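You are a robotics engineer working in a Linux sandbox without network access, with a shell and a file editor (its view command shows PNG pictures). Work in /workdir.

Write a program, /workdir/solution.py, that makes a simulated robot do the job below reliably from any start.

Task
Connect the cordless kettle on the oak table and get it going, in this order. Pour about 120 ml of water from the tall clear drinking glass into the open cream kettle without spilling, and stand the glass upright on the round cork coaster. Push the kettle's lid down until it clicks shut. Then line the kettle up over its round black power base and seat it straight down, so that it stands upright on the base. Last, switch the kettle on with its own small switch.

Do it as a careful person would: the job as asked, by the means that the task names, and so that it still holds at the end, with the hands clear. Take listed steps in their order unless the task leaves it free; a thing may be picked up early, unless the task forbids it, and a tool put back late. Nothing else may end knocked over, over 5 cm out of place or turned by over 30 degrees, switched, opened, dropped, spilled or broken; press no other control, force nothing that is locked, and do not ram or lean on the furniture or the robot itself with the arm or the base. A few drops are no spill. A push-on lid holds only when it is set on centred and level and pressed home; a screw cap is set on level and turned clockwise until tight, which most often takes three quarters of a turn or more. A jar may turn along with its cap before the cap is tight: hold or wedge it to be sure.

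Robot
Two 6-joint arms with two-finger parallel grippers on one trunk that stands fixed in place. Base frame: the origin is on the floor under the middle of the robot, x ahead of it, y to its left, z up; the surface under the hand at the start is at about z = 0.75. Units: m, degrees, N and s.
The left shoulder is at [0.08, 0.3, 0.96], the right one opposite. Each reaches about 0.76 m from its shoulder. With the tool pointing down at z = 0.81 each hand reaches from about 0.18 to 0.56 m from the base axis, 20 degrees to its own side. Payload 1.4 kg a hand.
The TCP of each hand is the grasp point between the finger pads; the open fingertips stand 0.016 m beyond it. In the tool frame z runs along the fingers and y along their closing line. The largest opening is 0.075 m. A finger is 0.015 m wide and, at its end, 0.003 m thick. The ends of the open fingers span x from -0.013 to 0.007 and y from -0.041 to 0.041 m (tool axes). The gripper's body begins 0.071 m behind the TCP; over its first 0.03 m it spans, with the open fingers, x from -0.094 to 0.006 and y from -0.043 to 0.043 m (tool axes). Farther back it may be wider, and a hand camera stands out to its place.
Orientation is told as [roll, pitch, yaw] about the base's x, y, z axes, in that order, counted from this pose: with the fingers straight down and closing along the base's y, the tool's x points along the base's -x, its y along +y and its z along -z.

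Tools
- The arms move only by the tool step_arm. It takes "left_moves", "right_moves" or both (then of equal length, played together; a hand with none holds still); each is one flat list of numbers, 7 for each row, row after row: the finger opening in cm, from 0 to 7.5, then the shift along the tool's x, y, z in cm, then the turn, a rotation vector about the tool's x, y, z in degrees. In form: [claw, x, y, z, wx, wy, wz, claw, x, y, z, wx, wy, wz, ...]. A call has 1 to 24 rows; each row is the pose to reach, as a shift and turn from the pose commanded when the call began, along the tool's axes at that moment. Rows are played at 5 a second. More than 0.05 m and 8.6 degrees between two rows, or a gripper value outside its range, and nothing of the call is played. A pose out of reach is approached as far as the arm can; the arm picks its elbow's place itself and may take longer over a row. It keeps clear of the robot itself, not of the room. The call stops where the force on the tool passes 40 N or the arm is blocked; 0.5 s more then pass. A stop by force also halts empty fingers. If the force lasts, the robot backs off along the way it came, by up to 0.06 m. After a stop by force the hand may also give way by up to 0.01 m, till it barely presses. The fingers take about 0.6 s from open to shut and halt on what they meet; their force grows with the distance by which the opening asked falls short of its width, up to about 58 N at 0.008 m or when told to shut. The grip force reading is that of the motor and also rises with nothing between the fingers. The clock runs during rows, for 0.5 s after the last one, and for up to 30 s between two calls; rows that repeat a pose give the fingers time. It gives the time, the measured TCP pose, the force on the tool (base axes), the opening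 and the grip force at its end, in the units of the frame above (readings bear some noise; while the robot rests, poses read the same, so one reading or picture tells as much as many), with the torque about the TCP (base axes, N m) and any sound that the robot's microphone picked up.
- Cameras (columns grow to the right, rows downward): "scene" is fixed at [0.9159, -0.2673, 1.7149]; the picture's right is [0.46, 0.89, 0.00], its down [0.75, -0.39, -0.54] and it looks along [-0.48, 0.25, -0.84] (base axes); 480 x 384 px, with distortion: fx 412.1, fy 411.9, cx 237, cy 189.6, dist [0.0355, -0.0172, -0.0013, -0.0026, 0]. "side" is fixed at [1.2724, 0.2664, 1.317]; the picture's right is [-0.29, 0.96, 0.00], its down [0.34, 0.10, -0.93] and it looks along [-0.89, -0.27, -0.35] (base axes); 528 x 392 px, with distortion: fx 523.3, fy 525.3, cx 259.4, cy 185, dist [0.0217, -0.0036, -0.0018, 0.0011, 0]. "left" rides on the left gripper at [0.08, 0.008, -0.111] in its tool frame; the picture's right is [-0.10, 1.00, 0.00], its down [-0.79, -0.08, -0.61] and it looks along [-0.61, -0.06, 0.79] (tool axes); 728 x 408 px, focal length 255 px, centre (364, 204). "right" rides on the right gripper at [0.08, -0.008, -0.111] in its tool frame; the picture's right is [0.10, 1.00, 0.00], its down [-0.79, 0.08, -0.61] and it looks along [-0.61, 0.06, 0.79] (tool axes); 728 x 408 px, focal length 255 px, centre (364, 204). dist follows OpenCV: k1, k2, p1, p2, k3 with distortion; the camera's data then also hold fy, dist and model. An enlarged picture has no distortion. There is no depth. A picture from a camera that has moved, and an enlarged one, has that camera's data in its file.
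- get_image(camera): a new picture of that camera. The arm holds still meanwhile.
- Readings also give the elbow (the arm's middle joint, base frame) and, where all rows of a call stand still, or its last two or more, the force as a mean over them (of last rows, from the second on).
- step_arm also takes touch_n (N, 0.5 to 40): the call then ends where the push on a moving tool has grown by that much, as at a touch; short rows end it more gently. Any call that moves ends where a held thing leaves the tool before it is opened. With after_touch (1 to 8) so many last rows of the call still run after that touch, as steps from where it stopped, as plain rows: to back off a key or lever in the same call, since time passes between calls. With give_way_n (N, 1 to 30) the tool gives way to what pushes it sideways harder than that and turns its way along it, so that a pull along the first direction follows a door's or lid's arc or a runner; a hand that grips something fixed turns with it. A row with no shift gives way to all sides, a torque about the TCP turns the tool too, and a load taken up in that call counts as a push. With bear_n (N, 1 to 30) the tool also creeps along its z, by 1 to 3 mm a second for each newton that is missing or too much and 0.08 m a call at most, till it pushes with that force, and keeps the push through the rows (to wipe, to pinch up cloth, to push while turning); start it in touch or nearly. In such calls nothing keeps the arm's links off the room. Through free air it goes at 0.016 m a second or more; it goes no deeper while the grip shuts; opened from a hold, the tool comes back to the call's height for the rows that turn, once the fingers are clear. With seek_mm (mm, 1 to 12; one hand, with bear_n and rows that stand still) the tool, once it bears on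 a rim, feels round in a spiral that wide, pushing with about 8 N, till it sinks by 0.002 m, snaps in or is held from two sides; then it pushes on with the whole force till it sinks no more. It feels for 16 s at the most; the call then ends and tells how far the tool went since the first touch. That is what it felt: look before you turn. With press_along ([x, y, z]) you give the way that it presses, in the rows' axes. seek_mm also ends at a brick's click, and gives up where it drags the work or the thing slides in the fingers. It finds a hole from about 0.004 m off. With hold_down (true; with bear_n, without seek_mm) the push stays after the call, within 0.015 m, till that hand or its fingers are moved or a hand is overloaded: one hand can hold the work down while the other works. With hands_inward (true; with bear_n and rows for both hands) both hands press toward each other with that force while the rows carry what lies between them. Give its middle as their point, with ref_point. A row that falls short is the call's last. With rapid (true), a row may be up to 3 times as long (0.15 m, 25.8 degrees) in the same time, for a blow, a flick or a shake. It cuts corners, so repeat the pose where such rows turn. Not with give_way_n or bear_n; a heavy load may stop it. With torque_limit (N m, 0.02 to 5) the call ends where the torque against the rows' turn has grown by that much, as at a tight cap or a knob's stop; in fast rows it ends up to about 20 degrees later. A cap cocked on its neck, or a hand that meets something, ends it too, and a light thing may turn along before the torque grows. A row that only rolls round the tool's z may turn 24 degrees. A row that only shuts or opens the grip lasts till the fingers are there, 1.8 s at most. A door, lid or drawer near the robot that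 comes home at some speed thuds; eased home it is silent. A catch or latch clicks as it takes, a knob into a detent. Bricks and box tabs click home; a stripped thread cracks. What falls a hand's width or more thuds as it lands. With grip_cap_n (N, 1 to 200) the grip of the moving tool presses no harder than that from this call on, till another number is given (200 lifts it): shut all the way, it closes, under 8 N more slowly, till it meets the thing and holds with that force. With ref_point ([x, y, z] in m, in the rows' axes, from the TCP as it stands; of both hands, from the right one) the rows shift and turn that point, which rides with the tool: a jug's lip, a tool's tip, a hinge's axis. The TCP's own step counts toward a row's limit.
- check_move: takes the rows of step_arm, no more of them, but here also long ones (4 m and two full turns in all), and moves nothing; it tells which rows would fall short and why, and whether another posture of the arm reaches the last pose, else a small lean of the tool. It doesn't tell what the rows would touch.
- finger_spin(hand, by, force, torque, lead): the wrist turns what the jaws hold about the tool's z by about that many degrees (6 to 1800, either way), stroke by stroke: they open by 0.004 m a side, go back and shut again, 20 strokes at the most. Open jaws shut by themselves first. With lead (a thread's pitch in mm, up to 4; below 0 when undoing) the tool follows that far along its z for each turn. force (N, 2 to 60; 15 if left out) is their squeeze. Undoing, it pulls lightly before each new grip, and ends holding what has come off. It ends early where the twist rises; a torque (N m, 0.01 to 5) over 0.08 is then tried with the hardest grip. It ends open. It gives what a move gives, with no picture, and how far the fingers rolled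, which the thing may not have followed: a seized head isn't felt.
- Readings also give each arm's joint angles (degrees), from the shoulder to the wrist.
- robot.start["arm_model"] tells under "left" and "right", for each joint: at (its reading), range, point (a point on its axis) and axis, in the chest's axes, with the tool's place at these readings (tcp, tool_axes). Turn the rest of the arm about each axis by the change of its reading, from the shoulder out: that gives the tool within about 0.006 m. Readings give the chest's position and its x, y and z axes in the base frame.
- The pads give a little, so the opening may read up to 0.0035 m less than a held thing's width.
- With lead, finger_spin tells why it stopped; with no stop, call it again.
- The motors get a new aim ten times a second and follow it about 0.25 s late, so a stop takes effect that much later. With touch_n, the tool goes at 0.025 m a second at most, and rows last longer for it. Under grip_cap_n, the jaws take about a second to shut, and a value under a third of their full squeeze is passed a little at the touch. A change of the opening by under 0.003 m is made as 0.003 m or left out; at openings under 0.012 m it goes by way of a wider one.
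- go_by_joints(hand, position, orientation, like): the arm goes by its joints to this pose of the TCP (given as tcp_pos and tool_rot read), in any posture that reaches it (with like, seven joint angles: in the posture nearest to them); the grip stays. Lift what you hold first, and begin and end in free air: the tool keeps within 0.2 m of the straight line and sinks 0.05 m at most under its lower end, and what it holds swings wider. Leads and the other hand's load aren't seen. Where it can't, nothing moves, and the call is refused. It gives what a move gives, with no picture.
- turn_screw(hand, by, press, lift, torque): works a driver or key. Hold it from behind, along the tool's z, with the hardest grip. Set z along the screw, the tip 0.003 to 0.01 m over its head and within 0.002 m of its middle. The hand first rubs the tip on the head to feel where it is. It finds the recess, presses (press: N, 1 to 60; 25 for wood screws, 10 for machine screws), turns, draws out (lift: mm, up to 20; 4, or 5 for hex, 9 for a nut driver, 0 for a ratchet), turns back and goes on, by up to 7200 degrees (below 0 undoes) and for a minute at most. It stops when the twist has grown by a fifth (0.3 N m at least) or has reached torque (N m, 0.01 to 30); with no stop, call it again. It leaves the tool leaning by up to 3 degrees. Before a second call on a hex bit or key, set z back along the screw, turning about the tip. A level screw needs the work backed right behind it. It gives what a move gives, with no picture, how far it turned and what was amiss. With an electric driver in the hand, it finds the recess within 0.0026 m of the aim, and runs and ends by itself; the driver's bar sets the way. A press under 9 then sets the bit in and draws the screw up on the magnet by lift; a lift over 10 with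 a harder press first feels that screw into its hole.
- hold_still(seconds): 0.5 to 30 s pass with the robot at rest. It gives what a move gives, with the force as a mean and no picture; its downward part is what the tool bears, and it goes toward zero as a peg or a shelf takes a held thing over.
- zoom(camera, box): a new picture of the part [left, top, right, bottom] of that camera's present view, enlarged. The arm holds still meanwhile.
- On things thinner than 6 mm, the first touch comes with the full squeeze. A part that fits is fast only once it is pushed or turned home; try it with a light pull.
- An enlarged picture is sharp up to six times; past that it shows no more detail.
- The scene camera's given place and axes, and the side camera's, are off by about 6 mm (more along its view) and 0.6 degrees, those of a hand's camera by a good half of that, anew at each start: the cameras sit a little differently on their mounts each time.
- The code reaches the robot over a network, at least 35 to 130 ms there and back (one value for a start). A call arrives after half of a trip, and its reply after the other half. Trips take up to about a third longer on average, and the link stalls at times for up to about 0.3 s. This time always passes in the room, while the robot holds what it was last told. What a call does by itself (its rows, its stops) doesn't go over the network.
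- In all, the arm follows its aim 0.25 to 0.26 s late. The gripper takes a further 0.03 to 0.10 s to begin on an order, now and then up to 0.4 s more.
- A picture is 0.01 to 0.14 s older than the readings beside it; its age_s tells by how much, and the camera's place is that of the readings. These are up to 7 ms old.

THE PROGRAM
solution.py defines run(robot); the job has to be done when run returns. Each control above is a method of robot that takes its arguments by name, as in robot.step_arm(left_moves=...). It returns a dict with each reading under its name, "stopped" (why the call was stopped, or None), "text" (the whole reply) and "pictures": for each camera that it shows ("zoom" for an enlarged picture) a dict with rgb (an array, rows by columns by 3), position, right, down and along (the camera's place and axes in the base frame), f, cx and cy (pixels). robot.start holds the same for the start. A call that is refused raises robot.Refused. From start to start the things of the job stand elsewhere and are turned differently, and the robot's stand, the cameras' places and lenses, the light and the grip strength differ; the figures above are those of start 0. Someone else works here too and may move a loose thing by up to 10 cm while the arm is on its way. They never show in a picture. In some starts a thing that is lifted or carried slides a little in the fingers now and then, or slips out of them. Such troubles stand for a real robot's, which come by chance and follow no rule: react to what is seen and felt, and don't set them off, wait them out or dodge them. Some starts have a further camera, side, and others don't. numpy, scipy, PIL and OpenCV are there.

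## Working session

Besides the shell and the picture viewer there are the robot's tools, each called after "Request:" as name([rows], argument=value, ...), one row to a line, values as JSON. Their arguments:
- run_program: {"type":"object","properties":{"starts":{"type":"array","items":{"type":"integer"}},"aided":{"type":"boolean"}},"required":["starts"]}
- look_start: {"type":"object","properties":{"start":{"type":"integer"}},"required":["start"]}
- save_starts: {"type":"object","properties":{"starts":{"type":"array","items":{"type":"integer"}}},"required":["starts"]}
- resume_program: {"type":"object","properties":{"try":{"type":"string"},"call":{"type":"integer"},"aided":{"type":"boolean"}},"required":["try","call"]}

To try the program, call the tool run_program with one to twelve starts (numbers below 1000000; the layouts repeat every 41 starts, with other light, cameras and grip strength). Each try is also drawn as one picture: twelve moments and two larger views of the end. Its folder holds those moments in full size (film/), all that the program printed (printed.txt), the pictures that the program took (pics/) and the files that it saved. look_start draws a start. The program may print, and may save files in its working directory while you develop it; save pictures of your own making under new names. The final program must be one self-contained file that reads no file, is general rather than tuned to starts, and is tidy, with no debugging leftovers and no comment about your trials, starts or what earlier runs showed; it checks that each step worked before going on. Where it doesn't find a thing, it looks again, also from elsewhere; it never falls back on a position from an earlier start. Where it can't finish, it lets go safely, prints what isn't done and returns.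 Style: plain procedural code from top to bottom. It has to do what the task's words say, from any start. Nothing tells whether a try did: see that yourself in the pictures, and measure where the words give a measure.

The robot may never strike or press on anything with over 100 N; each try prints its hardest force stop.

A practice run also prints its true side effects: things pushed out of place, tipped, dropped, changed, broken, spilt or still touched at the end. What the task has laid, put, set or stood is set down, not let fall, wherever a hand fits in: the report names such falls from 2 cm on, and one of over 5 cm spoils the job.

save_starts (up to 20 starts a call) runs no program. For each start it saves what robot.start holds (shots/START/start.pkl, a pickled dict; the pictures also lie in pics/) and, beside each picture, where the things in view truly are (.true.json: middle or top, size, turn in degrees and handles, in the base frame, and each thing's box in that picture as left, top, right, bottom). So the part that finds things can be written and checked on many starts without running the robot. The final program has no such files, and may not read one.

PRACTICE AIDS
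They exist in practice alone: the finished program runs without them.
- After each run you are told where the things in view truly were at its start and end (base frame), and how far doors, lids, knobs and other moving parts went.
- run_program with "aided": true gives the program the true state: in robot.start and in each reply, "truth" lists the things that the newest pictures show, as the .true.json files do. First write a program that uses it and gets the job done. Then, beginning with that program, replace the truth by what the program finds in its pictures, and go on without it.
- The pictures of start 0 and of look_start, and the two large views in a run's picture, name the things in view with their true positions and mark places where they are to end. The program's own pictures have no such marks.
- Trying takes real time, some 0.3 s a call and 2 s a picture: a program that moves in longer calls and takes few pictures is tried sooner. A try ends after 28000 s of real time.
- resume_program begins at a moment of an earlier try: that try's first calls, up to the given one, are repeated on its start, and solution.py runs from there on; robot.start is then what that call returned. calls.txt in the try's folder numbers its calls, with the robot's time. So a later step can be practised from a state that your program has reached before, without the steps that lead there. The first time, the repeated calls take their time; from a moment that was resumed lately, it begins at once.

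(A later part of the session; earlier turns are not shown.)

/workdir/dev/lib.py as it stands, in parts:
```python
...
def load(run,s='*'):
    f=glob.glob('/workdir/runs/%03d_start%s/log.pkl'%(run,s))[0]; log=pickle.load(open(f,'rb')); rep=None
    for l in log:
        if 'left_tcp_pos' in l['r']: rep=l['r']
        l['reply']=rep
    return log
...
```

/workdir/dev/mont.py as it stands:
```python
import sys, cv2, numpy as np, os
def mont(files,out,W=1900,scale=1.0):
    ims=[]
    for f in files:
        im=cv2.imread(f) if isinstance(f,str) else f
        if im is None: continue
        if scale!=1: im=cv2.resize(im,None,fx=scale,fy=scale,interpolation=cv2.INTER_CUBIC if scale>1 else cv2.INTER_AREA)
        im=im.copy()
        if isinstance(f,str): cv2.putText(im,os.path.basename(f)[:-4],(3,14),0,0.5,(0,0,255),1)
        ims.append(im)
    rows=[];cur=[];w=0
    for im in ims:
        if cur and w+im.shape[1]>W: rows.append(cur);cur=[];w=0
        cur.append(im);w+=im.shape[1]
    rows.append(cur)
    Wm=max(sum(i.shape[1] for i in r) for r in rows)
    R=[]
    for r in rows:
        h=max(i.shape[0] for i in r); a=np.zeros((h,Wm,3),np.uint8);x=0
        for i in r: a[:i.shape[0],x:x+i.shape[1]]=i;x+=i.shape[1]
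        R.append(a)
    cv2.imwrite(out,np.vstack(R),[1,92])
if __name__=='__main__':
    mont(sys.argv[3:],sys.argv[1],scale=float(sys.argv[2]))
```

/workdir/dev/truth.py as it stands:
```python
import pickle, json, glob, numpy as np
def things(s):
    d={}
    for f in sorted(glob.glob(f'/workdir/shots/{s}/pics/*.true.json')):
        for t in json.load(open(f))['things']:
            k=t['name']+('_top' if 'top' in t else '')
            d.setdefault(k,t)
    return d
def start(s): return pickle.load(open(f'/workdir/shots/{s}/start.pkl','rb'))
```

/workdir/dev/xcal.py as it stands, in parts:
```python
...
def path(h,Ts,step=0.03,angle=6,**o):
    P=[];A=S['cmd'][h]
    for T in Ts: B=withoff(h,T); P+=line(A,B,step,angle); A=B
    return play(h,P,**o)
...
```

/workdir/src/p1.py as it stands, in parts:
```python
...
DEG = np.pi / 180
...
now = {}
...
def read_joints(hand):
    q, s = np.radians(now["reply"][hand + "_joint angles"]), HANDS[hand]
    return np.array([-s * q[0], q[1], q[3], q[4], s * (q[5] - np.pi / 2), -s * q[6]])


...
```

Request:
run_program(starts=[0,1,4,5,6,7,8,9], aided=true)

```text
start 0: the program ran to its end; ended at 241 s after 160 calls; force stops 0; side effects: none; picture: runs/018_start0/film.png
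truly, at the start (base frame, m): tall glass middle [0.517, -0.22, 0.838], turned -179.0 degrees; kettle middle [0.548, -0.017, 0.848], turned 136.0 degrees; coaster middle [0.619, -0.216, 0.753], turned 92.0 degrees; kettle lid middle [0.532, -0.002, 1.006], turned to 81.8 degrees (shut 0.0, open 82.0); kettle base top [0.431, 0.361, 0.767], turned -53.0 degrees; kettle switch middle [0.598, 0.069, 0.772], turned to 0.0 degrees (shut 0.0, open 14.0); sugar bowl lid middle [0.43, -0.36, 0.826], turned 90.0 degrees; sugar bowl middle [0.43, -0.36, 0.782], turned 90.0 degrees; kettle base middle [0.431, 0.361, 0.761], turned -53.0 degrees; kettle base cord middle [0.451, 0.4, 0.79]; kettle plug middle [0.42, 0.508, 0.89], turned 0.0 degrees; water jug middle [0.45, -0.6, 0.855], turned 120.0 degrees; upholstery button middle [0.675, -0.39, 0.758], turned 90.0 degrees; iron plug middle [0.67, 0.508, 0.89], turned 0.0 degrees; lid middle [0.71, -0.6, 0.839], turned 90.0 degrees; dial middle [0.6, -0.68, 0.798], turned to 0.0 degrees (shut 0.0, open 355.0)
truly, at the end (base frame, m): tall glass middle [0.564, -0.211, 0.841], turned -179.0 degrees; kettle middle [0.481, 0.049, 0.848], turned 97.0 degrees; coaster middle [0.637, -0.215, 0.753], turned 89.0 degrees; kettle lid middle [0.478, 0.071, 1.006], turned to 81.8 degrees (shut 0.0, open 82.0); kettle base top [0.431, 0.361, 0.767], turned -53.0 degrees; kettle switch middle [0.574, 0.085, 0.772], turned to 0.0 degrees (shut 0.0, open 14.0); kettle plug middle [0.42, 0.508, 0.89], turned 0.0 degrees; sugar bowl lid middle [0.43, -0.36, 0.826], turned 90.0 degrees; sugar bowl middle [0.43, -0.36, 0.782], turned 90.0 degrees; kettle base cord middle [0.451, 0.4, 0.79]; kettle base middle [0.431, 0.361, 0.761], turned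 -53.0 degrees
truly, parts that move: kettle lid turns from 0 (shut) to 82 (open) degrees: 81.8 at the start, 81.8 to 81.9 on the way, 81.8 at the end; kettle switch turns from 0 (shut) to 14 (open) degrees: 0 at the start, 0 to 0 on the way, 0 at the end; dial turns from 0 (shut) to 355 (open) degrees: 0 at the start, 0 to 0 on the way, 0 at the end; iron heat dial turns from 0 (shut) to 270 (open) degrees: 0 at the start, 0 to 0 on the way, 0 at the end
Trouble with pouring the water into the kettle: the right arm stopped: stopped in row 15 (right hand): the arm was blocked; the commanded pose is now the measured one.
Trouble with pouring the water into the kettle: the kettle cannot be brought to a handy place.
Trouble with pouring the water into the kettle: the kettle cannot be brought to a handy place.
Trouble with pouring the water into the kettle: the kettle cannot be brought to a handy place.
Trouble with pouring the water into the kettle: the kettle cannot be brought to a handy place.
Not done: pouring the water into the kettle; standing the glass on the coaster; shutting the lid; seating the kettle on its base; switching the kettle on.
calls 160 sim 241.1 real 600 cpu 77

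start 1: the program ran to its end; ended at 583 s after 459 calls; force stops 0; side effects: none; picture: runs/018_start1/film.png
truly, at the start (base frame, m): tall glass middle [0.3, -0.296, 0.838], turned -166.0 degrees; kettle middle [0.437, -0.112, 0.848], turned 0.0 degrees; coaster middle [0.484, -0.305, 0.753], turned -172.0 degrees; kettle lid middle [0.459, -0.112, 1.006], turned to 81.8 degrees (shut 0.0, open 82.0); kettle base top [0.428, 0.279, 0.767], turned 98.0 degrees; kettle switch middle [0.461, -0.209, 0.772], turned to 0.0 degrees (shut 0.0, open 14.0); kettle base middle [0.428, 0.279, 0.761], turned 98.0 degrees; sugar bowl lid middle [0.33, -0.41, 0.826], turned 90.0 degrees; sugar bowl middle [0.33, -0.41, 0.782], turned 90.0 degrees; kettle plug middle [0.32, 0.458, 0.89], turned 0.0 degrees; kettle base cord middle [0.311, 0.416, 0.775]; iron plug middle [0.57, 0.458, 0.89], turned 0.0 degrees; upholstery button middle [0.575, -0.44, 0.758], turned 90.0 degrees; upholstery button middle [0.62, -0.5, 0.758], turned 90.0 degrees; upholstery button middle [0.57, -0.55, 0.758], turned 90.0 degrees; armrest cover middle [0.72, -0.216, 0.765], its own corners [[0.844, -0.373, 0.765], [0.843, -0.079, 0.765], [0.616, -0.069, 0.769], [0.616, -0.361, 0.766]], 100% lying open
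truly, at the end (base frame, m): tall glass middle [0.3, -0.294, 0.838], turned -159.0 degrees; kettle middle [0.468, 0.038, 0.848], turned 93.0 degrees; coaster middle [0.484, -0.305, 0.753], turned -172.0 degrees; kettle lid middle [0.466, 0.06, 1.006], turned to 81.8 degrees (shut 0.0, open 82.0); kettle base top [0.428, 0.279, 0.767], turned 98.0 degrees; kettle switch middle [0.563, 0.068, 0.772], turned to 0.0 degrees (shut 0.0, open 14.0); kettle plug middle [0.32, 0.458, 0.89], turned 0.0 degrees; sugar bowl lid middle [0.33, -0.41, 0.826], turned 90.0 degrees; sugar bowl middle [0.33, -0.41, 0.782], turned 90.0 degrees; kettle base cord middle [0.311, 0.416, 0.775]; kettle base middle [0.428, 0.279, 0.761], turned 98.0 degrees; iron plug middle [0.57, 0.458, 0.89], turned 0.0 degrees
truly, parts that move: kettle lid turns from 0 (shut) to 82 (open) degrees: 81.8 at the start, 81.7 to 82 on the way, 81.8 at the end; kettle switch turns from 0 (shut) to 14 (open) degrees: 0 at the start, 0 to 0 on the way, 0 at the end; iron heat dial turns from 0 (shut) to 270 (open) degrees: 0 at the start, 0 to 0 on the way, 0 at the end; dial turns from 0 (shut) to 355 (open) degrees: 0 at the start, 0 to 0 on the way, 0 at the end
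Trouble with pouring the water into the kettle: the fingers have missed the glass.
Trouble with pouring the water into the kettle: the fingers have missed the glass.
Trouble with pouring the water into the kettle: the fingers have missed the glass.
Trouble with pouring the water into the kettle: the fingers have missed the glass.
Trouble with pouring the water into the kettle: the fingers have missed the glass.
Not done: pouring the water into the kettle; standing the glass on the coaster; shutting the lid; seating the kettle on its base; switching the kettle on.
calls 459 sim 583.4 real 1144 cpu 92

start 4: the program ran to its end; ended at 504 s after 245 calls; force stops 0; side effects: kettle tipped; kettle on the floor; spilled 302 ml or g; kettle was dropped, not set down; something was spilt; picture: runs/018_start4/film.png
truly, at the start (base frame, m): tall glass middle [0.568, -0.156, 0.838], turned 10.0 degrees; kettle middle [0.526, -0.002, 0.848], turned 10.0 degrees; coaster middle [0.668, -0.271, 0.753], turned 95.0 degrees; kettle lid middle [0.547, 0.003, 1.006], turned to 81.8 degrees (shut 0.0, open 82.0); kettle base top [0.491, 0.348, 0.767], turned 58.0 degrees; kettle switch middle [0.566, -0.093, 0.772], turned to 0.0 degrees (shut 0.0, open 14.0); sugar bowl lid middle [0.48, -0.36, 0.826], turned 90.0 degrees; sugar bowl middle [0.48, -0.36, 0.782], turned 90.0 degrees; kettle base middle [0.491, 0.348, 0.761], turned 58.0 degrees; kettle plug middle [0.47, 0.508, 0.89], turned 0.0 degrees; kettle base cord middle [0.448, 0.48, 0.776]; water jug middle [0.5, -0.6, 0.855], turned 120.0 degrees; upholstery button middle [0.725, -0.39, 0.758], turned 90.0 degrees; iron plug middle [0.72, 0.508, 0.89], turned 0.0 degrees; upholstery button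 middle [0.72, -0.5, 0.758], turned 90.0 degrees; upholstery button middle [0.77, -0.45, 0.758], turned 90.0 degrees
truly, at the end (base frame, m): tall glass middle [0.673, -0.273, 0.844], turned -40.0 degrees; kettle middle [0.184, 0.234, 0.089], turned -133.0 degrees; coaster middle [0.668, -0.271, 0.753], turned 95.0 degrees; kettle lid middle [0.067, 0.34, 0.064], turned to 82.0 degrees (shut 0.0, open 82.0); kettle base top [0.491, 0.348, 0.767], turned 58.0 degrees; kettle switch middle [0.287, 0.223, 0.019], turned to -0.0 degrees (shut 0.0, open 14.0); kettle plug middle [0.47, 0.508, 0.89], turned 0.0 degrees; sugar bowl lid middle [0.48, -0.36, 0.826], turned 90.0 degrees; sugar bowl middle [0.48, -0.36, 0.782], turned 90.0 degrees; kettle base middle [0.491, 0.348, 0.761], turned 58.0 degrees; kettle base cord middle [0.448, 0.48, 0.776]
truly, parts that move: kettle lid turns from 0 (shut) to 82 (open) degrees: 81.8 at the start, -0 to 82 on the way, 82 at the end; kettle switch turns from 0 (shut) to 14 (open) degrees: 0 at the start, 0 to 0 on the way, -0 at the end; iron heat dial turns from 0 (shut) to 270 (open) degrees: 0 at the start, 0 to 0 on the way, 0 at the end
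Poured about 121 ml.
Trouble with switching the kettle on: the left arm stopped: stopped in row 11 (left hand): the held thing left the tool; the commanded pose is now the measured one.
Trouble with switching the kettle on: not found: kettle.
Trouble with switching the kettle on: not found: kettle.
Trouble with switching the kettle on: not found: kettle.
Trouble with switching the kettle on: not found: kettle.
Not done: switching the kettle on.
calls 245 sim 504.3 real 2380 cpu 521

start 5: the program ran to its end; ended at 539 s after 260 calls; force stops 0; side effects: kettle tipped; spilled 315 ml or g; something was spilt; picture: runs/018_start5/film.png
truly, at the start (base frame, m): tall glass middle [0.491, -0.224, 0.838], turned -97.0 degrees; kettle middle [0.557, -0.059, 0.848], turned 7.0 degrees; coaster middle [0.616, -0.227, 0.753], turned 16.0 degrees; kettle lid middle [0.579, -0.056, 1.006], turned to 81.8 degrees (shut 0.0, open 82.0); kettle base top [0.602, 0.279, 0.767], turned 102.0 degrees; kettle switch middle [0.593, -0.152, 0.772], turned to 0.0 degrees (shut 0.0, open 14.0); kettle base cord middle [0.497, 0.417, 0.775]; kettle plug middle [0.52, 0.458, 0.89], turned 0.0 degrees; kettle base middle [0.602, 0.279, 0.761], turned 102.0 degrees; sugar bowl lid middle [0.53, -0.41, 0.826], turned 90.0 degrees; sugar bowl middle [0.53, -0.41, 0.782], turned 90.0 degrees; iron plug middle [0.77, 0.458, 0.89], turned 0.0 degrees; water jug middle [0.55, -0.65, 0.855], turned 120.0 degrees
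truly, at the end (base frame, m): tall glass middle [0.623, -0.227, 0.844], turned -130.0 degrees; kettle middle [0.177, 0.31, 0.084], turned -54.0 degrees; coaster middle [0.616, -0.227, 0.753], turned 16.0 degrees; kettle lid middle [0.084, 0.266, 0.061], turned to -0.0 degrees (shut 0.0, open 82.0); kettle base top [0.602, 0.28, 0.767], turned 101.0 degrees; kettle switch middle [0.284, 0.31, 0.019], turned to 0.2 degrees (shut 0.0, open 14.0); kettle plug middle [0.52, 0.458, 0.89], turned 0.0 degrees; sugar bowl lid middle [0.53, -0.41, 0.826], turned 90.0 degrees; kettle base cord middle [0.497, 0.418, 0.775]; sugar bowl middle [0.53, -0.41, 0.782], turned 90.0 degrees
truly, parts that move: kettle lid turns from 0 (shut) to 82 (open) degrees: 81.8 at the start, -0 to 81.9 on the way, -0 at the end; kettle switch turns from 0 (shut) to 14 (open) degrees: 0 at the start, 0 to 14 on the way, 0.2 at the end; iron heat dial turns from 0 (shut) to 270 (open) degrees: 0 at the start, 0 to 0 on the way, 0 at the end
Poured about 118 ml.
Trouble with switching the kettle on: the left arm stopped: stopped in row 7 (left hand): the held thing left the tool; the commanded pose is now the measured one.
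Trouble with switching the kettle on: not found: kettle.
Trouble with switching the kettle on: not found: kettle.
Trouble with switching the kettle on: not found: kettle.
Trouble with switching the kettle on: not found: kettle.
Not done: switching the kettle on.
calls 260 sim 539.2 real 2229 cpu 521

start 6: the program ran to its end; ended at 210 s after 154 calls; force stops 0; side effects: none; picture: runs/018_start6/film.png
truly, at the start (base frame, m): tall glass middle [0.493, -0.153, 0.838], turned -103.0 degrees; kettle middle [0.532, 0.011, 0.848], turned 174.0 degrees; coaster middle [0.656, -0.29, 0.753], turned -175.0 degrees; kettle lid middle [0.51, 0.013, 1.006], turned to 81.8 degrees (shut 0.0, open 82.0); kettle base top [0.473, 0.271, 0.767], turned 95.0 degrees; kettle switch middle [0.517, 0.11, 0.772], turned to 0.0 degrees (shut 0.0, open 14.0); sugar bowl lid middle [0.48, -0.36, 0.826], turned 90.0 degrees; sugar bowl middle [0.48, -0.36, 0.782], turned 90.0 degrees; kettle base middle [0.473, 0.271, 0.761], turned 95.0 degrees; kettle base cord middle [0.441, 0.457, 0.773]; kettle plug middle [0.47, 0.508, 0.89], turned 0.0 degrees; water jug middle [0.5, -0.6, 0.855], turned 120.0 degrees; upholstery button middle [0.725, -0.39, 0.758], turned 90.0 degrees; iron plug middle [0.72, 0.508, 0.89], turned 0.0 degrees; upholstery button middle [0.72, -0.5, 0.758], turned 90.0 degrees; upholstery button middle [0.77, -0.45, 0.758], turned 90.0 degrees
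truly, at the end (base frame, m): tall glass middle [0.66, -0.292, 0.844], turned -173.0 degrees; kettle middle [0.457, 0.25, 0.864], turned -127.0 degrees; coaster middle [0.656, -0.29, 0.753], turned -175.0 degrees; kettle lid middle [0.475, 0.271, 0.965], turned to -0.0 degrees (shut 0.0, open 82.0); kettle base top [0.473, 0.271, 0.767], turned 95.0 degrees; kettle switch middle [0.367, 0.289, 0.779], turned to 14.0 degrees (shut 0.0, open 14.0); sugar bowl lid middle [0.48, -0.36, 0.826], turned 90.0 degrees; kettle plug middle [0.47, 0.508, 0.89], turned 0.0 degrees; sugar bowl middle [0.48, -0.36, 0.782], turned 90.0 degrees; kettle base middle [0.473, 0.271, 0.761], turned 95.0 degrees; kettle base cord middle [0.441, 0.457, 0.773]
truly, parts that move: kettle lid turns from 0 (shut) to 82 (open) degrees: 81.8 at the start, -0 to 81.9 on the way, -0 at the end; kettle switch turns from 0 (shut) to 14 (open) degrees: 0 at the start, 0 to 14 on the way, 14 at the end; iron heat dial turns from 0 (shut) to 270 (open) degrees: 0 at the start, 0 to 0 on the way, 0 at the end
Poured about 137 ml.
All steps are done.
calls 154 sim 209.8 real 607 cpu 43

start 7: the program ran to its end; ended at 260 s after 199 calls; force stops 0; side effects: none; picture: runs/018_start7/film.png
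truly, at the start (base frame, m): tall glass middle [0.354, -0.251, 0.838], turned 39.0 degrees; kettle middle [0.466, 0.012, 0.848], turned -5.0 degrees; coaster middle [0.491, -0.145, 0.753], turned -87.0 degrees; kettle lid middle [0.488, 0.011, 1.006], turned to 81.8 degrees (shut 0.0, open 82.0); kettle base top [0.434, 0.288, 0.767], turned 50.0 degrees; kettle switch middle [0.481, -0.086, 0.772], turned to 0.0 degrees (shut 0.0, open 14.0); sugar bowl lid middle [0.33, -0.36, 0.826], turned 90.0 degrees; kettle base middle [0.434, 0.288, 0.761], turned 50.0 degrees; sugar bowl middle [0.33, -0.36, 0.782], turned 90.0 degrees; kettle base cord middle [0.376, 0.46, 0.773]; kettle plug middle [0.32, 0.508, 0.89], turned 0.0 degrees; upholstery button middle [0.575, -0.39, 0.758], turned 90.0 degrees; iron plug middle [0.57, 0.508, 0.89], turned 0.0 degrees; upholstery button middle [0.57, -0.5, 0.758], turned 90.0 degrees; water jug middle [0.35, -0.6, 0.855], turned 120.0 degrees; iron heat dial middle [0.73, 0.185, 0.835], turned to 0.0 degrees (shut 0.0, open 270.0)
truly, at the end (base frame, m): tall glass middle [0.499, -0.142, 0.844], turned 108.0 degrees; kettle middle [0.421, 0.263, 0.864], turned -125.0 degrees; coaster middle [0.491, -0.145, 0.753], turned -87.0 degrees; kettle lid middle [0.438, 0.286, 0.965], turned to -0.0 degrees (shut 0.0, open 82.0); kettle base top [0.434, 0.288, 0.767], turned 50.0 degrees; kettle switch middle [0.329, 0.299, 0.779], turned to 14.0 degrees (shut 0.0, open 14.0); sugar bowl lid middle [0.33, -0.36, 0.826], turned 90.0 degrees; kettle plug middle [0.32, 0.508, 0.89], turned 0.0 degrees; sugar bowl middle [0.33, -0.36, 0.782], turned 90.0 degrees; kettle base middle [0.434, 0.288, 0.761], turned 50.0 degrees; kettle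 base cord middle [0.376, 0.46, 0.773]; water jug middle [0.35, -0.6, 0.855], turned 120.0 degrees; iron plug middle [0.57, 0.508, 0.89], turned 0.0 degrees
truly, parts that move: kettle lid turns from 0 (shut) to 82 (open) degrees: 81.8 at the start, -0 to 81.9 on the way, -0 at the end; kettle switch turns from 0 (shut) to 14 (open) degrees: 0 at the start, 0 to 14 on the way, 14 at the end; iron heat dial turns from 0 (shut) to 270 (open) degrees: 0 at the start, 0 to 0 on the way, 0 at the end
Poured about 126 ml.
All steps are done.
calls 199 sim 259.7 real 815 cpu 44

start 8: the program ran to its end; ended at 293 s after 219 calls; force stops 0; side effects: none; picture: runs/018_start8/film.png
truly, at the start (base frame, m): tall glass middle [0.486, -0.117, 0.838], turned -151.0 degrees; kettle middle [0.523, 0.041, 0.848], turned 172.0 degrees; coaster middle [0.581, -0.295, 0.753], turned -94.0 degrees; kettle lid middle [0.501, 0.043, 1.006], turned to 81.8 degrees (shut 0.0, open 82.0); kettle base top [0.545, 0.313, 0.767], turned 65.0 degrees; kettle switch middle [0.512, 0.14, 0.772], turned to 0.0 degrees (shut 0.0, open 14.0); sugar bowl lid middle [0.43, -0.31, 0.826], turned 90.0 degrees; sugar bowl middle [0.43, -0.31, 0.782], turned 90.0 degrees; kettle base middle [0.545, 0.313, 0.761], turned 65.0 degrees; kettle base cord middle [0.468, 0.498, 0.773]; kettle plug middle [0.42, 0.558, 0.89], turned 0.0 degrees; water jug middle [0.45, -0.55, 0.855], turned 120.0 degrees; upholstery button middle [0.675, -0.34, 0.758], turned 90.0 degrees; upholstery button middle [0.67, -0.45, 0.758], turned 90.0 degrees; upholstery button middle [0.72, -0.4, 0.758], turned 90.0 degrees; iron plug middle [0.67, 0.558, 0.89], turned 0.0 degrees
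truly, at the end (base frame, m): tall glass middle [0.583, -0.302, 0.844], turned 119.0 degrees; kettle middle [0.53, 0.287, 0.864], turned -125.0 degrees; coaster middle [0.581, -0.295, 0.753], turned -94.0 degrees; kettle lid middle [0.546, 0.31, 0.965], turned to -0.0 degrees (shut 0.0, open 82.0); kettle base top [0.545, 0.313, 0.767], turned 65.0 degrees; kettle switch middle [0.438, 0.323, 0.779], turned to 14.0 degrees (shut 0.0, open 14.0); sugar bowl lid middle [0.43, -0.31, 0.826], turned 90.0 degrees; sugar bowl middle [0.43, -0.31, 0.782], turned 90.0 degrees; kettle plug middle [0.42, 0.558, 0.89], turned 0.0 degrees; water jug middle [0.45, -0.55, 0.855], turned 120.0 degrees; kettle base cord middle [0.468, 0.498, 0.773]; kettle base middle [0.545, 0.313, 0.761], turned 65.0 degrees
truly, parts that move: kettle lid turns from 0 (shut) to 82 (open) degrees: 81.8 at the start, -0 to 82 on the way, -0 at the end; kettle switch turns from 0 (shut) to 14 (open) degrees: 0 at the start, 0 to 14 on the way, 14 at the end; dial turns from 0 (shut) to 355 (open) degrees: 0 at the start, 0 to 0 on the way, 0 at the end; iron heat dial turns from 0 (shut) to 270 (open) degrees: 0 at the start, 0 to 0 on the way, 0 at the end
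Poured about 119 ml.
Trouble with switching the kettle on: the left arm stopped: stopped in row 4 (left hand): the held thing left the tool; the commanded pose is now the measured one.
All steps are done.
calls 219 sim 293.4 real 889 cpu 63

start 9: the program ran to its end; ended at 534 s after 265 calls; force stops 0; side effects: kettle tipped; spilled 70 ml or g; kettle is still touched; kettle was dropped, not set down; something was spilt; picture: runs/018_start9/film.png
truly, at the start (base frame, m): tall glass middle [0.392, -0.2, 0.838], turned -8.0 degrees; kettle middle [0.515, -0.046, 0.848], turned -3.0 degrees; coaster middle [0.59, -0.291, 0.753], turned -134.0 degrees; kettle lid middle [0.537, -0.047, 1.006], turned to 81.8 degrees (shut 0.0, open 82.0); kettle base top [0.512, 0.257, 0.767], turned 33.0 degrees; kettle switch middle [0.535, -0.144, 0.772], turned to 0.0 degrees (shut 0.0, open 14.0); sugar bowl lid middle [0.43, -0.41, 0.826], turned 90.0 degrees; kettle plug middle [0.42, 0.458, 0.89], turned 0.0 degrees; sugar bowl middle [0.43, -0.41, 0.782], turned 90.0 degrees; kettle base middle [0.512, 0.257, 0.761], turned 33.0 degrees; kettle base cord middle [0.486, 0.418, 0.774]; iron plug middle [0.67, 0.458, 0.89], turned 0.0 degrees; upholstery button middle [0.675, -0.44, 0.758], turned 90.0 degrees; water jug middle [0.45, -0.65, 0.855], turned 120.0 degrees; upholstery button middle [0.67, -0.55, 0.758], turned 90.0 degrees; upholstery button middle [0.72, -0.5, 0.758], turned 90.0 degrees
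truly, at the end (base frame, m): tall glass middle [0.593, -0.285, 0.844], turned -67.0 degrees; kettle middle [0.266, 0.105, 0.809], turned -155.0 degrees; coaster middle [0.59, -0.291, 0.753], turned -134.0 degrees; kettle lid middle [0.367, 0.105, 0.836], turned to -0.0 degrees (shut 0.0, open 82.0); kettle base top [0.512, 0.257, 0.767], turned 33.0 degrees; kettle switch middle [0.182, 0.197, 0.813], turned to -0.0 degrees (shut 0.0, open 14.0); kettle plug middle [0.42, 0.458, 0.89], turned 0.0 degrees; sugar bowl lid middle [0.43, -0.41, 0.826], turned 90.0 degrees; sugar bowl middle [0.43, -0.41, 0.782], turned 90.0 degrees; kettle base cord middle [0.486, 0.418, 0.774]; kettle base middle [0.512, 0.257, 0.761], turned 33.0 degrees
truly, parts that move: kettle lid turns from 0 (shut) to 82 (open) degrees: 81.8 at the start, -0 to 81.9 on the way, -0 at the end; kettle switch turns from 0 (shut) to 14 (open) degrees: 0 at the start, 0 to 0 on the way, -0 at the end; iron heat dial turns from 0 (shut) to 270 (open) degrees: 0 at the start, 0 to 0 on the way, 0 at the end
Poured about 123 ml.
Trouble with switching the kettle on: the left arm stopped: stopped in row 8 (left hand): the held thing left the tool; the commanded pose is now the measured one.
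Trouble with switching the kettle on: not found: kettle.
Trouble with switching the kettle on: not found: kettle.
Trouble with switching the kettle on: not found: kettle.
Trouble with switching the kettle on: not found: kettle.
Not done: switching the kettle on.
calls 265 sim 534.4 real 1724 cpu 514
```

```bash
cd /workdir/runs && grep -n -B4 -A2 "left the tool" 018_start8/trace.txt | cut -c1-220; echo; python - <<'EOF'
import sys; sys.path.insert(0,'/workdir/dev')
from lib import *
log=load(18,8)
for i,l in enumerate(log):
    if l['r'].get('stopped'):
        for j in range(i-5,i+1):
            r=log[j]['reply']; kw=log[j]['kw']; print(j,log[j]['name'],[ (k,v[-7]) for k,v in kw.items() if 'moves' in k],r['left_tcp_pos'],r['left_grip_width'])
EOF
echo; cut -c1-200 018_start0/trace.txt | head -60
```

```text
96-#153 209s observe base 0mm le:0.10 ri:0.38 sc:0.34 si:-0.26 est [0.548 0.315 0.75 ] y-0 t0.0 | true err [3. 2.] foot 0.750 y65 t0.0 age 0
97-#156 215s let_go 
98-#160 215s observe base 0mm le:0.22 ri:0.36 sc:0.38 si:-0.26 est [0.548 0.314 0.75 ] y-0 t0.0 | true err [3. 1.] foot 0.750 y65 t0.0 age 0
99-#160 215s observe kettle 0mm le:0.32 ri:0.38 sc:0.40 si:0.29 est [0.545 0.316 0.766] y-124 t0.2 | true err [3. 2.] foot 0.766 y-124 t0.0 age 0
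100:#162 218s !! stopped in row 4 (left hand): the held thing left the tool; the commanded pose is now the measured one []
101-#173 228s find kettle True le:0.32 ri:0.33 ri:0.55 sc:0.00 sc:0.34 si:0.00 si:0.08 est [0.525 0.307 0.77 ] y-131 t3.5 | true err [3. 2.] foot 0.764 y-131 t3.0 age 0
102-#173 228s find base True si:-0.24 le:0.22 ri:0.41 ri:0.42 sc:0.00 sc:0.40 si:0.00 si:-0.24 est [0.549 0.315 0.75 ] y-0 t0.0 | true err [4. 2.] foot 0.750 y65 t0.0 age 0

157 get_image [] [0.4732, 0.2118, 0.9468] 0.0451
158 zoom [] [0.4732, 0.2118, 0.9468] 0.0451
159 zoom [] [0.4732, 0.2118, 0.9468] 0.0451
160 zoom [] [0.4732, 0.2118, 0.9468] 0.0451
161 step_arm [('left_moves', 0.0)] [0.4673, 0.2107, 0.9861] 0.0231
162 step_arm [('left_moves', 0.0)] [0.449, 0.2525, 1.0183] 0.0

#17 14s find kettle True sc:0.31 sc:0.29 le:0.20 ri:0.39 ri:0.42 si:0.23 si:0.23 est [ 0.572 -0.046  0.75 ] y136 t0.0 | true err [ 1. -7.] foot 0.750 y136 t0.0 age 0
#17 14s find base True sc:0.00 sc:0.41 le:0.39 ri:0.44 ri:0.41 si:0.00 si:0.36 est [0.433 0.355 0.75 ] y0 t0.0 | true err [ 2. -6.] foot 0.750 y-53 t0.0 age 0
#17 14s find coaster True si:0.00 le:0.43 ri:-0.02 ri:-0.03 sc:0.41 sc:0.00 si:0.27 si:0.42 est [ 0.617 -0.222  0.75 ] y-0 t0.0 | true err [-2. -6.] foot 0.750 y92 t0.0 age 0
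#17 14s find bowl True si:-0.00 le:0.16 ri:0.63 ri:0.58 sc:0.65 sc:0.00 si:0.01 si:-0.00 est [ 0.429 -0.365  0.75 ] y0 t0.0 | true err [-1. -5.] foot 0.750 y90 t0.0 age 0
#17 14s find glass True sc:0.41 sc:0.32 le:0.07 ri:0.12 ri:0.34 si:0.26 si:0.08 est [ 0.515 -0.226  0.75 ] y-0 t0.0 | true err [-2. -6.] foot 0.750 y-179 t0.0 age 0
#21 14s observe kettle 0mm le:0.32 ri:0.44 sc:0.32 si:0.23 est [ 0.571 -0.045  0.75 ] y136 t0.0 | true err [ 0. -6.] foot 0.750 y136 t0.0 age 0
#21 14s see_lid 82
#23 34s observe glass 0mm ri:0.13 est [ 0.516 -0.226  0.75 ] y-0 t0.0 | true err [-1. -6.] foot 0.750 y-179 t0.0 age 0
#24 34s water_level right 81.0 clear 0.43
#25 34s water_level left 80.9 clear 0.48
#29 44s observe glass 1mm ri:0.21 est [ 0.515 -0.226  0.75 ] y0 t0.0 | true err [-2. -6.] foot 0.750 y-179 t0.0 age 0
#29 44s learn_trim 5mm [ 0.1  0.7  0.4 -0.8  0.  -0.3]
#31 46s observe glass 0mm ri:0.37 est [ 0.515 -0.226  0.75 ] y0 t0.0 | true err [-2. -6.] foot 0.750 y-179 t0.0 age 0
#31 46s learn_trim 3mm [-0.1  0.4 -0.2  0.3 -0.  -0.5]
#33 48s observe glass 1mm ri:0.40 est [ 0.515 -0.227  0.75 ] y0 t0.0 | true err [-2. -7.] foot 0.750 y-179 t0.0 age 0
#33 48s learn_trim 2mm [-0.3  0.8 -0.6  0.4  0.3 -0.3]
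#35 51s grasp right glass grip [ 1.  1. 94.] down 20.2 roll -0.2 w 0.0584
#36 53s carry W 4.7 lag 48mm est [ 0.515 -0.228  0.778] y0 t0.7 | true err [-1. -7.] foot 0.774 y-179 t1.0 age 0
#37 57s carry W 4.7 lag 30mm est [ 0.409 -0.169  0.806] y60 t0.4 | true err [-1. -3.] foot 0.801 y-120 t1.0 age 0
#40 60s observe_held ri:0.00 le:0.57 grip [ 2.  1. 93.] down 19.0 roll -0.1 w 0.0584 est [ 0.407 -0.172  0.807] y60 t1.3 | true err [-2. -5.] foot 0.801 y-120 t1.0 age 0
#41 60s water_level left 80.9 clear 0.33
#41 60s level_in_hand 80.9 (expected 80.9)
#42 64s carry W 4.7 lag 31mm est [ 0.655 -0.144  0.835] y75 t1.5 | true err [ 2. -5.] foot 0.820 y-105 t2.0 age 0
#43 64s observe kettle 1mm le:0.37 est [ 0.57  -0.045  0.75 ] y135 t0.0 | true err [-0. -6.] foot 0.750 y136 t0.0 age 0
#44 64s !! stopped in row 15 (right hand): the arm was blocked; the commanded pose is now the measured one []
#44 68s carry RAISED RuntimeError('the right arm stopped: stopped in row 15 (right hand): the arm was blocked; the commanded pose is now the measured one') 
#45 72s carry W 4.7 lag 13mm est [ 0.683 -0.139  0.865] y75 t6.8 | true err [-1. -8.] foot 0.857 y-104 t6.0 age 0
#45 72s tip_glass RAISED RuntimeError('the right arm stopped: stopped in row 15 (right hand): the arm was blocked; the commanded pose is now the measured one') 
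#46 76s carry W 4.7 lag 24mm est [ 0.556 -0.223  0.807] y1 t7.2 | true err [-6. -6.] foot 0.797 y-179 t8.0 age 0
#47 80s carry W 0.0 lag 31mm est [ 0.552 -0.223  0.765] y0 t6.0 | true err [-5. -6.] foot 0.751 y-179 t7.0 age 0
#50 82s !!  ['right hand out of reach, approached as far as the arm can: row 5 (row 5: joint 4 at its end (1 is at the shoulder); short by 0.014 m and 0.0 degrees)']
#50 83s let_go 
#65 98s find kettle True le:0.19 ri:0.37 ri:0.41 sc:0.31 sc:0.29 si:0.23 si:0.23 est [ 0.57  -0.045  0.75 ] y136 t0.0 | true err [-1. -6.] foot 0.750 y136 t0.0 age 0
#65 98s find base True le:0.41 ri:0.43 ri:0.40 sc:0.00 sc:0.41 si:0.00 si:0.36 est [0.431 0.355 0.75 ] y0 t0.0 | true err [ 0. -6.] foot 0.750 y-53 t0.0 age 0
#65 98s find coaster True si:0.00 ri:0.22 ri:0.25 le:0.00 sc:0.00 sc:0.00 si:0.00 si:0.00 est [ 0.809 -0.461  0.75 ] y-0 t0.0 | true err [ 172. -246.] foot 0.750 y89 t0.0 age 0
#65 98s find glass True si:-0.25 le:0.00 ri:0.25 ri:-0.12 sc:-0.24 sc:-0.14 si:0.00 si:0.00 est [ 0.545 -0.213  0.75 ] y0 t0.0 | true err [-19.  -2.] foot 0.749 y-179 t9.0 age 0
#67 112s observe kettle 1mm le:0.23 est [ 0.57  -0.045  0.75 ] y135 t0.0 | true err [-0. -6.] foot 0.750 y136 t0.0 age 0
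#67 112s learn_trim 6mm [-0.5  1.1 -0.1 -0.8 -0.1 -0.5]
#69 114s observe kettle 0mm le:0.36 est [ 0.57  -0.045  0.75 ] y135 t0.0 | true err [-0. -6.] foot 0.750 y136 t0.0 age 0
#69 114s learn_trim 9mm [-0.3  0.8 -0.9 -0.6  0.3 -0.3]
#71 116s observe kettle 0mm le:0.33 est [ 0.57  -0.045  0.75 ] y135 t0.0 | true err [ 0. -6.] foot 0.750 y136 t0.0 age 0
#71 116s learn_trim 1mm [-0.4  0.8 -0.7 -0.8  0.7 -0.3]
#73 119s grasp left kettle grip [120.   0. 111.] down 29.5 roll -0.1 w 0.0221
#74 122s carry W 0.0 lag 7mm est [0.486 0.012 0.752] y95 t0.9 | true err [-2. -3.] foot 0.750 y97 t0.0 age 0
#77 126s let_go 
#79 126s observe kettle 5mm le:0.30 ri:0.41 est [0.487 0.012 0.75 ] y97 t0.0 | true err [-0. -4.] foot 0.750 y97 t0.0 age 0
#82 134s observe kettle 2mm le:0.27 est [0.487 0.01  0.75 ] y96 t0.0 | true err [-1. -5.] foot 0.750 y97 t0.0 age 0
#82 134s learn_trim 7mm [-0.6  0.7  0.2 -0.6 -0.5 -0.1]
#84 136s observe kettle 1mm le:0.35 est [0.486 0.01  0.75 ] y96 t0.0 | true err [-1. -6.] foot 0.750 y97 t0.0 age 0
#84 136s learn_trim 1mm [-0.5  0.6  0.1 -0.7 -0.1 -0.8]
#86 138s observe kettle 0mm le:0.34 est [0.486 0.01  0.75 ] y96 t0.0 | true err [-1. -6.] foot 0.750 y97 t0.0 age 0
#86 138s learn_trim 3mm [-0.5  0.7  0.1 -0.8  0.6 -0.8]
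#88 140s grasp left kettle grip [121.   1. 107.] down 30.1 roll -0.2 w 0.0224
#89 142s carry W 0.0 lag 8mm est [0.484 0.013 0.75 ] y95 t0.7 | true err [-3. -3.] foot 0.750 y97 t0.0 age 0
#92 146s let_go 
#94 146s observe kettle 6mm le:0.30 ri:0.42 est [0.486 0.013 0.75 ] y97 t0.0 | true err [-0. -4.] foot 0.750 y97 t0.0 age 0
#97 154s observe kettle 2mm le:0.28 est [0.486 0.011 0.75 ] y97 t0.0 | true err [-1. -6.] foot 0.750 y97 t0.0 age 0
#97 154s learn_trim 7mm [-0.6  0.7 -0.1 -1.7 -0.7 -0.7]
#99 156s observe kettle 1mm le:0.34 est [0.486 0.011 0.75 ] y97 t0.0 | true err [-1. -6.] foot 0.750 y97 t0.0 age 0
#99 156s learn_trim 5mm [-0.4  0.6  0.6 -1.5 -0.3 -0.9]
```

```bash
cd /workdir/runs && cut -c1-200 018_start1/trace.txt | sed -n 6,34p; for s in 4 5 6 7 8 9; do echo == $s; grep "water_level\|tip_glass\|level_in" 018_start$s/trace.txt | cut -d' ' -f3- | sed 's/water_level //; s/level_in_hand/=>/' | tr '\n' ';'; echo; done
```

```text
#21 14s observe kettle 1mm le:0.34 ri:0.36 sc:0.22 si:0.20 est [ 0.4   -0.111  0.75 ] y-0 t0.0 | true err [-5.  1.] foot 0.750 y0 t0.0 age 0
#21 14s see_lid 82
#23 30s observe glass 1mm ri:0.52 est [ 0.294 -0.295  0.75 ] y0 t0.0 | true err [-6.  1.] foot 0.750 y-166 t0.0 age 0
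#24 30s water_level right 77.0 clear 0.41
#25 30s water_level left 78.5 clear 0.26
#28 37s observe kettle 1mm le:0.31 est [ 0.4  -0.11  0.75] y-0 t0.0 | true err [-5.  2.] foot 0.750 y0 t0.0 age 0
#28 37s learn_trim 6mm [-0.6  0.3 -0.4 -0.6  0.7 -0.7]
#30 39s observe kettle 1mm le:0.31 est [ 0.4  -0.11  0.75] y0 t0.0 | true err [-5.  2.] foot 0.750 y0 t0.0 age 0
#30 39s learn_trim 9mm [-0.2  0.3  0.9 -1.   0.3 -0.4]
#32 41s observe kettle 2mm le:0.10 est [ 0.401 -0.111  0.75 ] y1 t0.0 | true err [-5.  2.] foot 0.750 y0 t0.0 age 0
#32 41s learn_trim 3mm [ 0.2  0.9 -0.4  0.4 -0.2 -0.2]
#34 43s grasp left kettle grip [-43. -37. 185.] down 39.1 roll -6.4 w 0.0061
#35 48s carry W 0.0 lag 49mm est [ 0.462 -0.054  0.763] y74 t11.5 | true err [-12.   8.] foot 0.733 y71 t13.0 age 0
#38 52s let_go 
#40 52s observe kettle 17mm le:0.33 ri:0.43 est [ 0.464 -0.057  0.75 ] y67 t0.0 | true err [-8.  4.] foot 0.750 y65 t0.0 age 0
#45 63s observe kettle 4mm le:0.25 est [ 0.464 -0.058  0.75 ] y66 t0.0 | true err [-7.  3.] foot 0.750 y65 t0.0 age 0
#45 63s learn_trim 3mm [-0.1  0.6 -0.5  0.1 -0.7  0.5]
#47 65s observe kettle 1mm le:0.27 est [ 0.464 -0.058  0.75 ] y65 t0.0 | true err [-7.  2.] foot 0.750 y65 t0.0 age 0
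#47 65s learn_trim 6mm [-0.1  0.5  0.7 -0.5 -0.6 -0.1]
#49 67s observe kettle 0mm le:0.31 est [ 0.464 -0.058  0.75 ] y65 t0.0 | true err [-7.  2.] foot 0.750 y65 t0.0 age 0
#49 67s learn_trim 11mm [-0.1 -0.2 -0.5  0.6 -0.1  0.1]
#51 70s grasp left kettle grip [121.   0. 104.] down 30.1 roll -0.4 w 0.0223
#52 72s carry W 0.0 lag 12mm est [0.476 0.006 0.751] y92 t1.4 | true err [-3.  6.] foot 0.750 y91 t0.0 age 0
#55 76s let_go 
#57 76s observe kettle 6mm le:0.23 ri:0.41 est [0.471 0.006 0.75 ] y92 t0.0 | true err [-5.  5.] foot 0.750 y91 t0.0 age 0
#60 84s observe kettle 2mm le:0.26 est [0.471 0.005 0.75 ] y92 t0.0 | true err [-5.  3.] foot 0.750 y91 t0.0 age 0
#60 84s learn_trim 2mm [ 0.   0.6 -0.7  0.5 -0.4  0.7]
#62 86s observe kettle 1mm le:0.31 est [0.47  0.004 0.75 ] y92 t0.0 | true err [-6.  3.] foot 0.750 y91 t0.0 age 0
#62 86s learn_trim 6mm [-0.2  0.8 -0.   0.3 -0.3  0.2]
== 4
right 80.1 clear 0.45;left 0.0 clear -1.00;scene 77.3 clear 0.09;left 81.6 clear 0.06;scene 0.0 clear -1.00;side 79.0 clear 0.08;=> 79.0 (expected 80.1);tip_glass [109.  -45.   84.2] tipped 84.5 predicted 39.2;left 38.6 clear 0.09;scene 0.0 clear -1.00;side 37.9 clear 0.29;=> 37.9 (expected 39.2);tip_glass [102.  -35.   86.1] tipped 86.2 predicted 30.1;left 26.4 clear 0.03;scene 0.0 clear -1.00;side 30.1 clear 0.24;=> 30.1 (expected 30.1);
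== 5
right 82.5 clear 0.33;left 83.3 clear 0.44;left 83.0 clear 0.13;scene 90.1 clear -0.07;side 83.5 clear 0.16;=> 83.5 (expected 83.3);tip_glass [123.  -45.   83.3] tipped 83.6 predicted 43.6;left 40.6 clear 0.01;scene 43.5 clear -0.09;side 41.9 clear 0.20;=> 41.9 (expected 43.6);tip_glass [123. -45.  85.] tipped 85.3 predicted 33.4;left 35.5 clear 0.04;scene 17.4 clear -0.09;side 36.1 clear 0.13;=> 36.1 (expected 33.4);
== 6
right 80.0 clear 0.51;left 80.4 clear 0.35;=> 80.4 (expected 80.0);tip_glass [130.  -45.   83.9] tipped 84.1 predicted 40.8;left 25.4 clear 0.10;scene 36.1 clear 0.01;side 39.0 clear 0.07;=> 25.4 (expected 40.8);
== 7
right 78.5 clear 0.64;left 79.2 clear 0.31;=> 79.2 (expected 78.5);tip_glass [123.  -45.   84.1] tipped 84.5 predicted 39.2;left 26.4 clear 0.02;scene 36.5 clear 0.00;side 42.1 clear 0.14;=> 42.1 (expected 39.2);tip_glass [123.  -55.   86.9] tipped 87.0 predicted 30.4;left 28.9 clear 0.05;scene 15.2 clear 0.01;side 28.3 clear 0.12;=> 28.3 (expected 30.4);
== 8
right 81.6 clear 0.50;left 81.1 clear 0.42;=> 81.1 (expected 81.6);tip_glass [123.  -45.   83.7] tipped 83.7 predicted 43.1;left 27.8 clear 0.00;scene 37.8 clear 0.19;=> 37.8 (expected 43.1);tip_glass [123.  -45.   84.8] tipped 85.1 predicted 31.3;left 24.2 clear 0.02;scene 33.2 clear 0.09;side 35.6 clear 0.06;=> 33.2 (expected 31.3);
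== 9
right 79.1 clear 0.52;left 79.8 clear 0.35;=> 79.8 (expected 79.1);tip_glass [116. -45.  84.] tipped 84.1 predicted 40.9;left 36.3 clear 0.03;scene 36.5 clear 0.14;side 37.2 clear 0.10;=> 36.5 (expected 40.9);tip_glass [116.  -45.   85.2] tipped 85.5 predicted 30.3;left 31.8 clear 0.05;scene 15.5 clear 0.01;side 32.5 clear 0.05;=> 30.3 (expected 30.3);
```

```bash
cd /workdir/runs && grep -n "grasp" 018_start1/trace.txt | cut -c1-160 | head -12; grep -B7 -m1 "grasp RAISED" 018_start1/trace.txt | cut -c1-200; python - <<'EOF'
import sys; sys.path.insert(0,'/workdir/dev')
from lib import *
log=load(18,1)
for i in (34,35,36,37):
    r=log[i]['reply']; now['reply']=r; print(i,read_joints('left')/DEG, log[i]['wanted']['left']/DEG, r['left_force'],r['left_wrist_torque'],r['left_grip_width'])
for i,l in enumerate(log):
    if l['name']=='step_arm' and 'right_moves' in l['kw'] and l['kw']['right_moves'][-7]==0: print(i,l['reply']['right_grip_width'],l['reply']['right_force'])
log=load(18,0); print(log[44]['r']['text'][:900]); 
for i in (42,44,45):
    now['reply']=log[i]['reply']; print(read_joints('right')/DEG, log[i]['wanted']['right']/DEG)
EOF
cd ../dev; grep "water_level left" ../runs/018_start[4-9]/trace.txt | cut -c17-80 | sed 's/.trace.txt//' | tr '\n' ';'
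```

```text
17:#34 43s grasp left kettle grip [-43. -37. 185.] down 39.1 roll -6.4 w 0.0061
27:#51 70s grasp left kettle grip [121.   0. 104.] down 30.1 roll -0.4 w 0.0223
37:#66 90s grasp left kettle grip [122.   1. 105.] down 30.2 roll -0.5 w 0.0225
47:#81 109s grasp left kettle grip [121.   1. 107.] down 30.2 roll -0.1 w 0.0223
60:#98 132s grasp RAISED RuntimeError('the fingers have missed the glass') 
74:#124 160s grasp left kettle grip [120.   1. 107.] down 30.1 roll -0.1 w 0.0223
84:#139 179s grasp left kettle grip [121.   1. 106.] down 30.4 roll -0.5 w 0.0223
94:#154 199s grasp left kettle grip [121.   2. 104.] down 30.4 roll -0.6 w 0.0223
104:#169 218s grasp left kettle grip [122.   2. 105.] down 30.3 roll -0.5 w 0.0225
117:#186 241s grasp RAISED RuntimeError('the fingers have missed the glass') 
131:#212 270s grasp left kettle grip [121.   1. 106.] down 30.3 roll -0.6 w 0.0223
141:#227 289s grasp left kettle grip [122.   1. 106.] down 30.2 roll -0.3 w 0.0227
#93 126s !!  ["right hand out of reach, approached as far as the arm can: row 3 (row 3: the arm would meet the robot's body; short by 0.017 m and 1.0 degrees)"]
#94 128s observe glass 1mm ri:0.33 est [ 0.296 -0.292  0.75 ] y40 t0.0 | true err [-4.  4.] foot 0.750 y-166 t0.0 age 0
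#94 128s learn_trim 36mm [ 2.2 -2.2  3.  -2.1 -0.2  1.7]
#95 128s !!  ["right hand out of reach, approached as far as the arm can: row 3 (row 3: the arm would meet the robot's body; short by 0.006 m and 0.0 degrees)"]
#96 129s observe glass 0mm ri:0.31 est [ 0.296 -0.292  0.75 ] y40 t0.0 | true err [-4.  4.] foot 0.750 y-166 t0.0 age 0
#96 129s learn_trim 78mm [ 4.7 -4.7  5.5 -4.6 -2.7  4.2]
#97 129s !!  ["right hand out of reach, approached as far as the arm can: row 4 (row 4: the arm would meet the robot's body; short by 0.012 m and 1.0 degrees)"]
#98 132s grasp RAISED RuntimeError('the fingers have missed the glass') 
34 [-55.6  26.8  93.7   6.9  -0.9  -9.4] [-55.525  26.936  93.844   9.027  -0.771  -7.612] [-2.1, 3.0, 0.6] [-0.17, -0.03, 0.07] 0.0061
35 [-50.4  39.4  66.5  39.2  42.2 -70.2] [-49.13   40.576  67.558  47.562  45.808 -66.079] [-5.2, 5.5, -0.1] [-0.45, 0.24, -0.07] 0.0058
36 [-50.5  39.3  66.4  38.7  41.9 -70.5] [-50.114  39.617  66.667  40.582  42.377 -68.903] [-1.2, 2.1, -1.7] [0.05, 0.04, -0.01] 0.0058
37 [-50.8  39.3  66.4  37.5  41.4 -70.4] [-50.114  39.617  66.667  40.582  42.377 -68.903] [0.3, -2.5, -0.1] [0.09, -0.08, 0.03] 0.0396
98 0.0 [0.8, 3.1, -0.3]
99 0.0 [1.5, 2.4, 0.7]
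186 0.0 [0.8, 0.1, -0.6]
187 0.0 [1.9, 2.3, 0.6]
274 0.0 [-1.0, 2.7, -0.7]
275 0.0 [0.5, 1.3, -0.5]
362 0.0 [-0.8, -0.9, -1.5]
363 0.0 [0.5, 2.9, -1.2]
450 0.0 [0.4, 1.7, 0.6]
451 0.0 [-2.1, -3.9, -1.4]
time: 68.1
left_tcp_pos: [0.3306, -0.0122, 1.0785]
left_tool_rot: [5.6, -43.8, -66.7]
left_force: [0.9, -0.4, 1.0]
left_wrist_torque: [0.02, 0.0, 0.0]
left_grip_width: 0.0749
left_gripper_force: 0.0
left_joint angles: [47.4, 2.8, 0.0, 87.6, 46.1, 82.3, -13.9]
left_elbow: [0.0821, 0.2762, 1.2241]
right_tcp_pos: [0.6278, -0.1243, 0.9814]
right_tool_rot: [-49.4, -10.9, 114.3]
right_force: [0.2, -0.1, -0.5]
right_wrist_torque: [0.14, -0.03, 0.01]
right_grip_width: 0.0584
right_gripper_force: 57.9
right_joint angles: [18.1, 32.3, 0.0, 80.4, 18.1, 78.2, -85.8]
right_elbow: [0.2128, -0.25, 1.183]
right joints allow a turn about the tool's z of: [210.0, -30.0]
chest position: [-0.0002, -0.0001, 0.9599]
chest axes: [[1.0, 0.0, -0.0001], [0.0, 1.0, 0.0], [0.0001, 0.0, 1.0]]
stops so far: 1
stopped in row 15 (right hand): the arm was blocked; the commanded pose is now the measured one
[  1.8  58.6  46.1  29.5  67.7 -45.1] [  2.007  61.115  43.159  34.585  65.049 -46.428]
[ 18.1  32.3  80.4  18.1  11.8 -85.8] [ 18.529  31.632  79.424  17.011   8.497 -88.882]
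[  2.2  61.   36.9  30.   67.3 -44.2] [  1.955  61.321  42.761  34.898  65.063 -46.541]
t4:#27 34s water_level left 0.0 clear -1.00;t4:#61 85s water_level left 81.6 clear 0.06;t4:#77 111s water_level left 38.6 clear 0.09;t4:#93 136s water_level left 26.4 clear 0.03;t5:#25 39s water_level left 83.3 clear 0.44;t5:#74 110s water_level left 83.0 clear 0.13;t5:#90 138s water_level left 40.6 clear 0.01;t5:#106 165s water_level left 35.5 clear 0.04;t6:#58 87s water_level left 80.4 clear 0.35;t6:#72 115s water_level left 25.4 clear 0.10;t7:#73 101s water_level left 79.2 clear 0.31;t7:#87 129s water_level left 26.4 clear 0.02;t7:#103 156s water_level left 28.9 clear 0.05;t8:#58 86s water_level left 81.1 clear 0.42;t8:#74 114s water_level left 27.8 clear 0.00;t8:#91 142s water_level left 24.2 clear 0.02;t9:#74 105s water_level left 79.8 clear 0.35;t9:#90 133s water_level left 36.3 clear 0.03;t9:#110 162s water_level left 31.8 clear 0.05;
```

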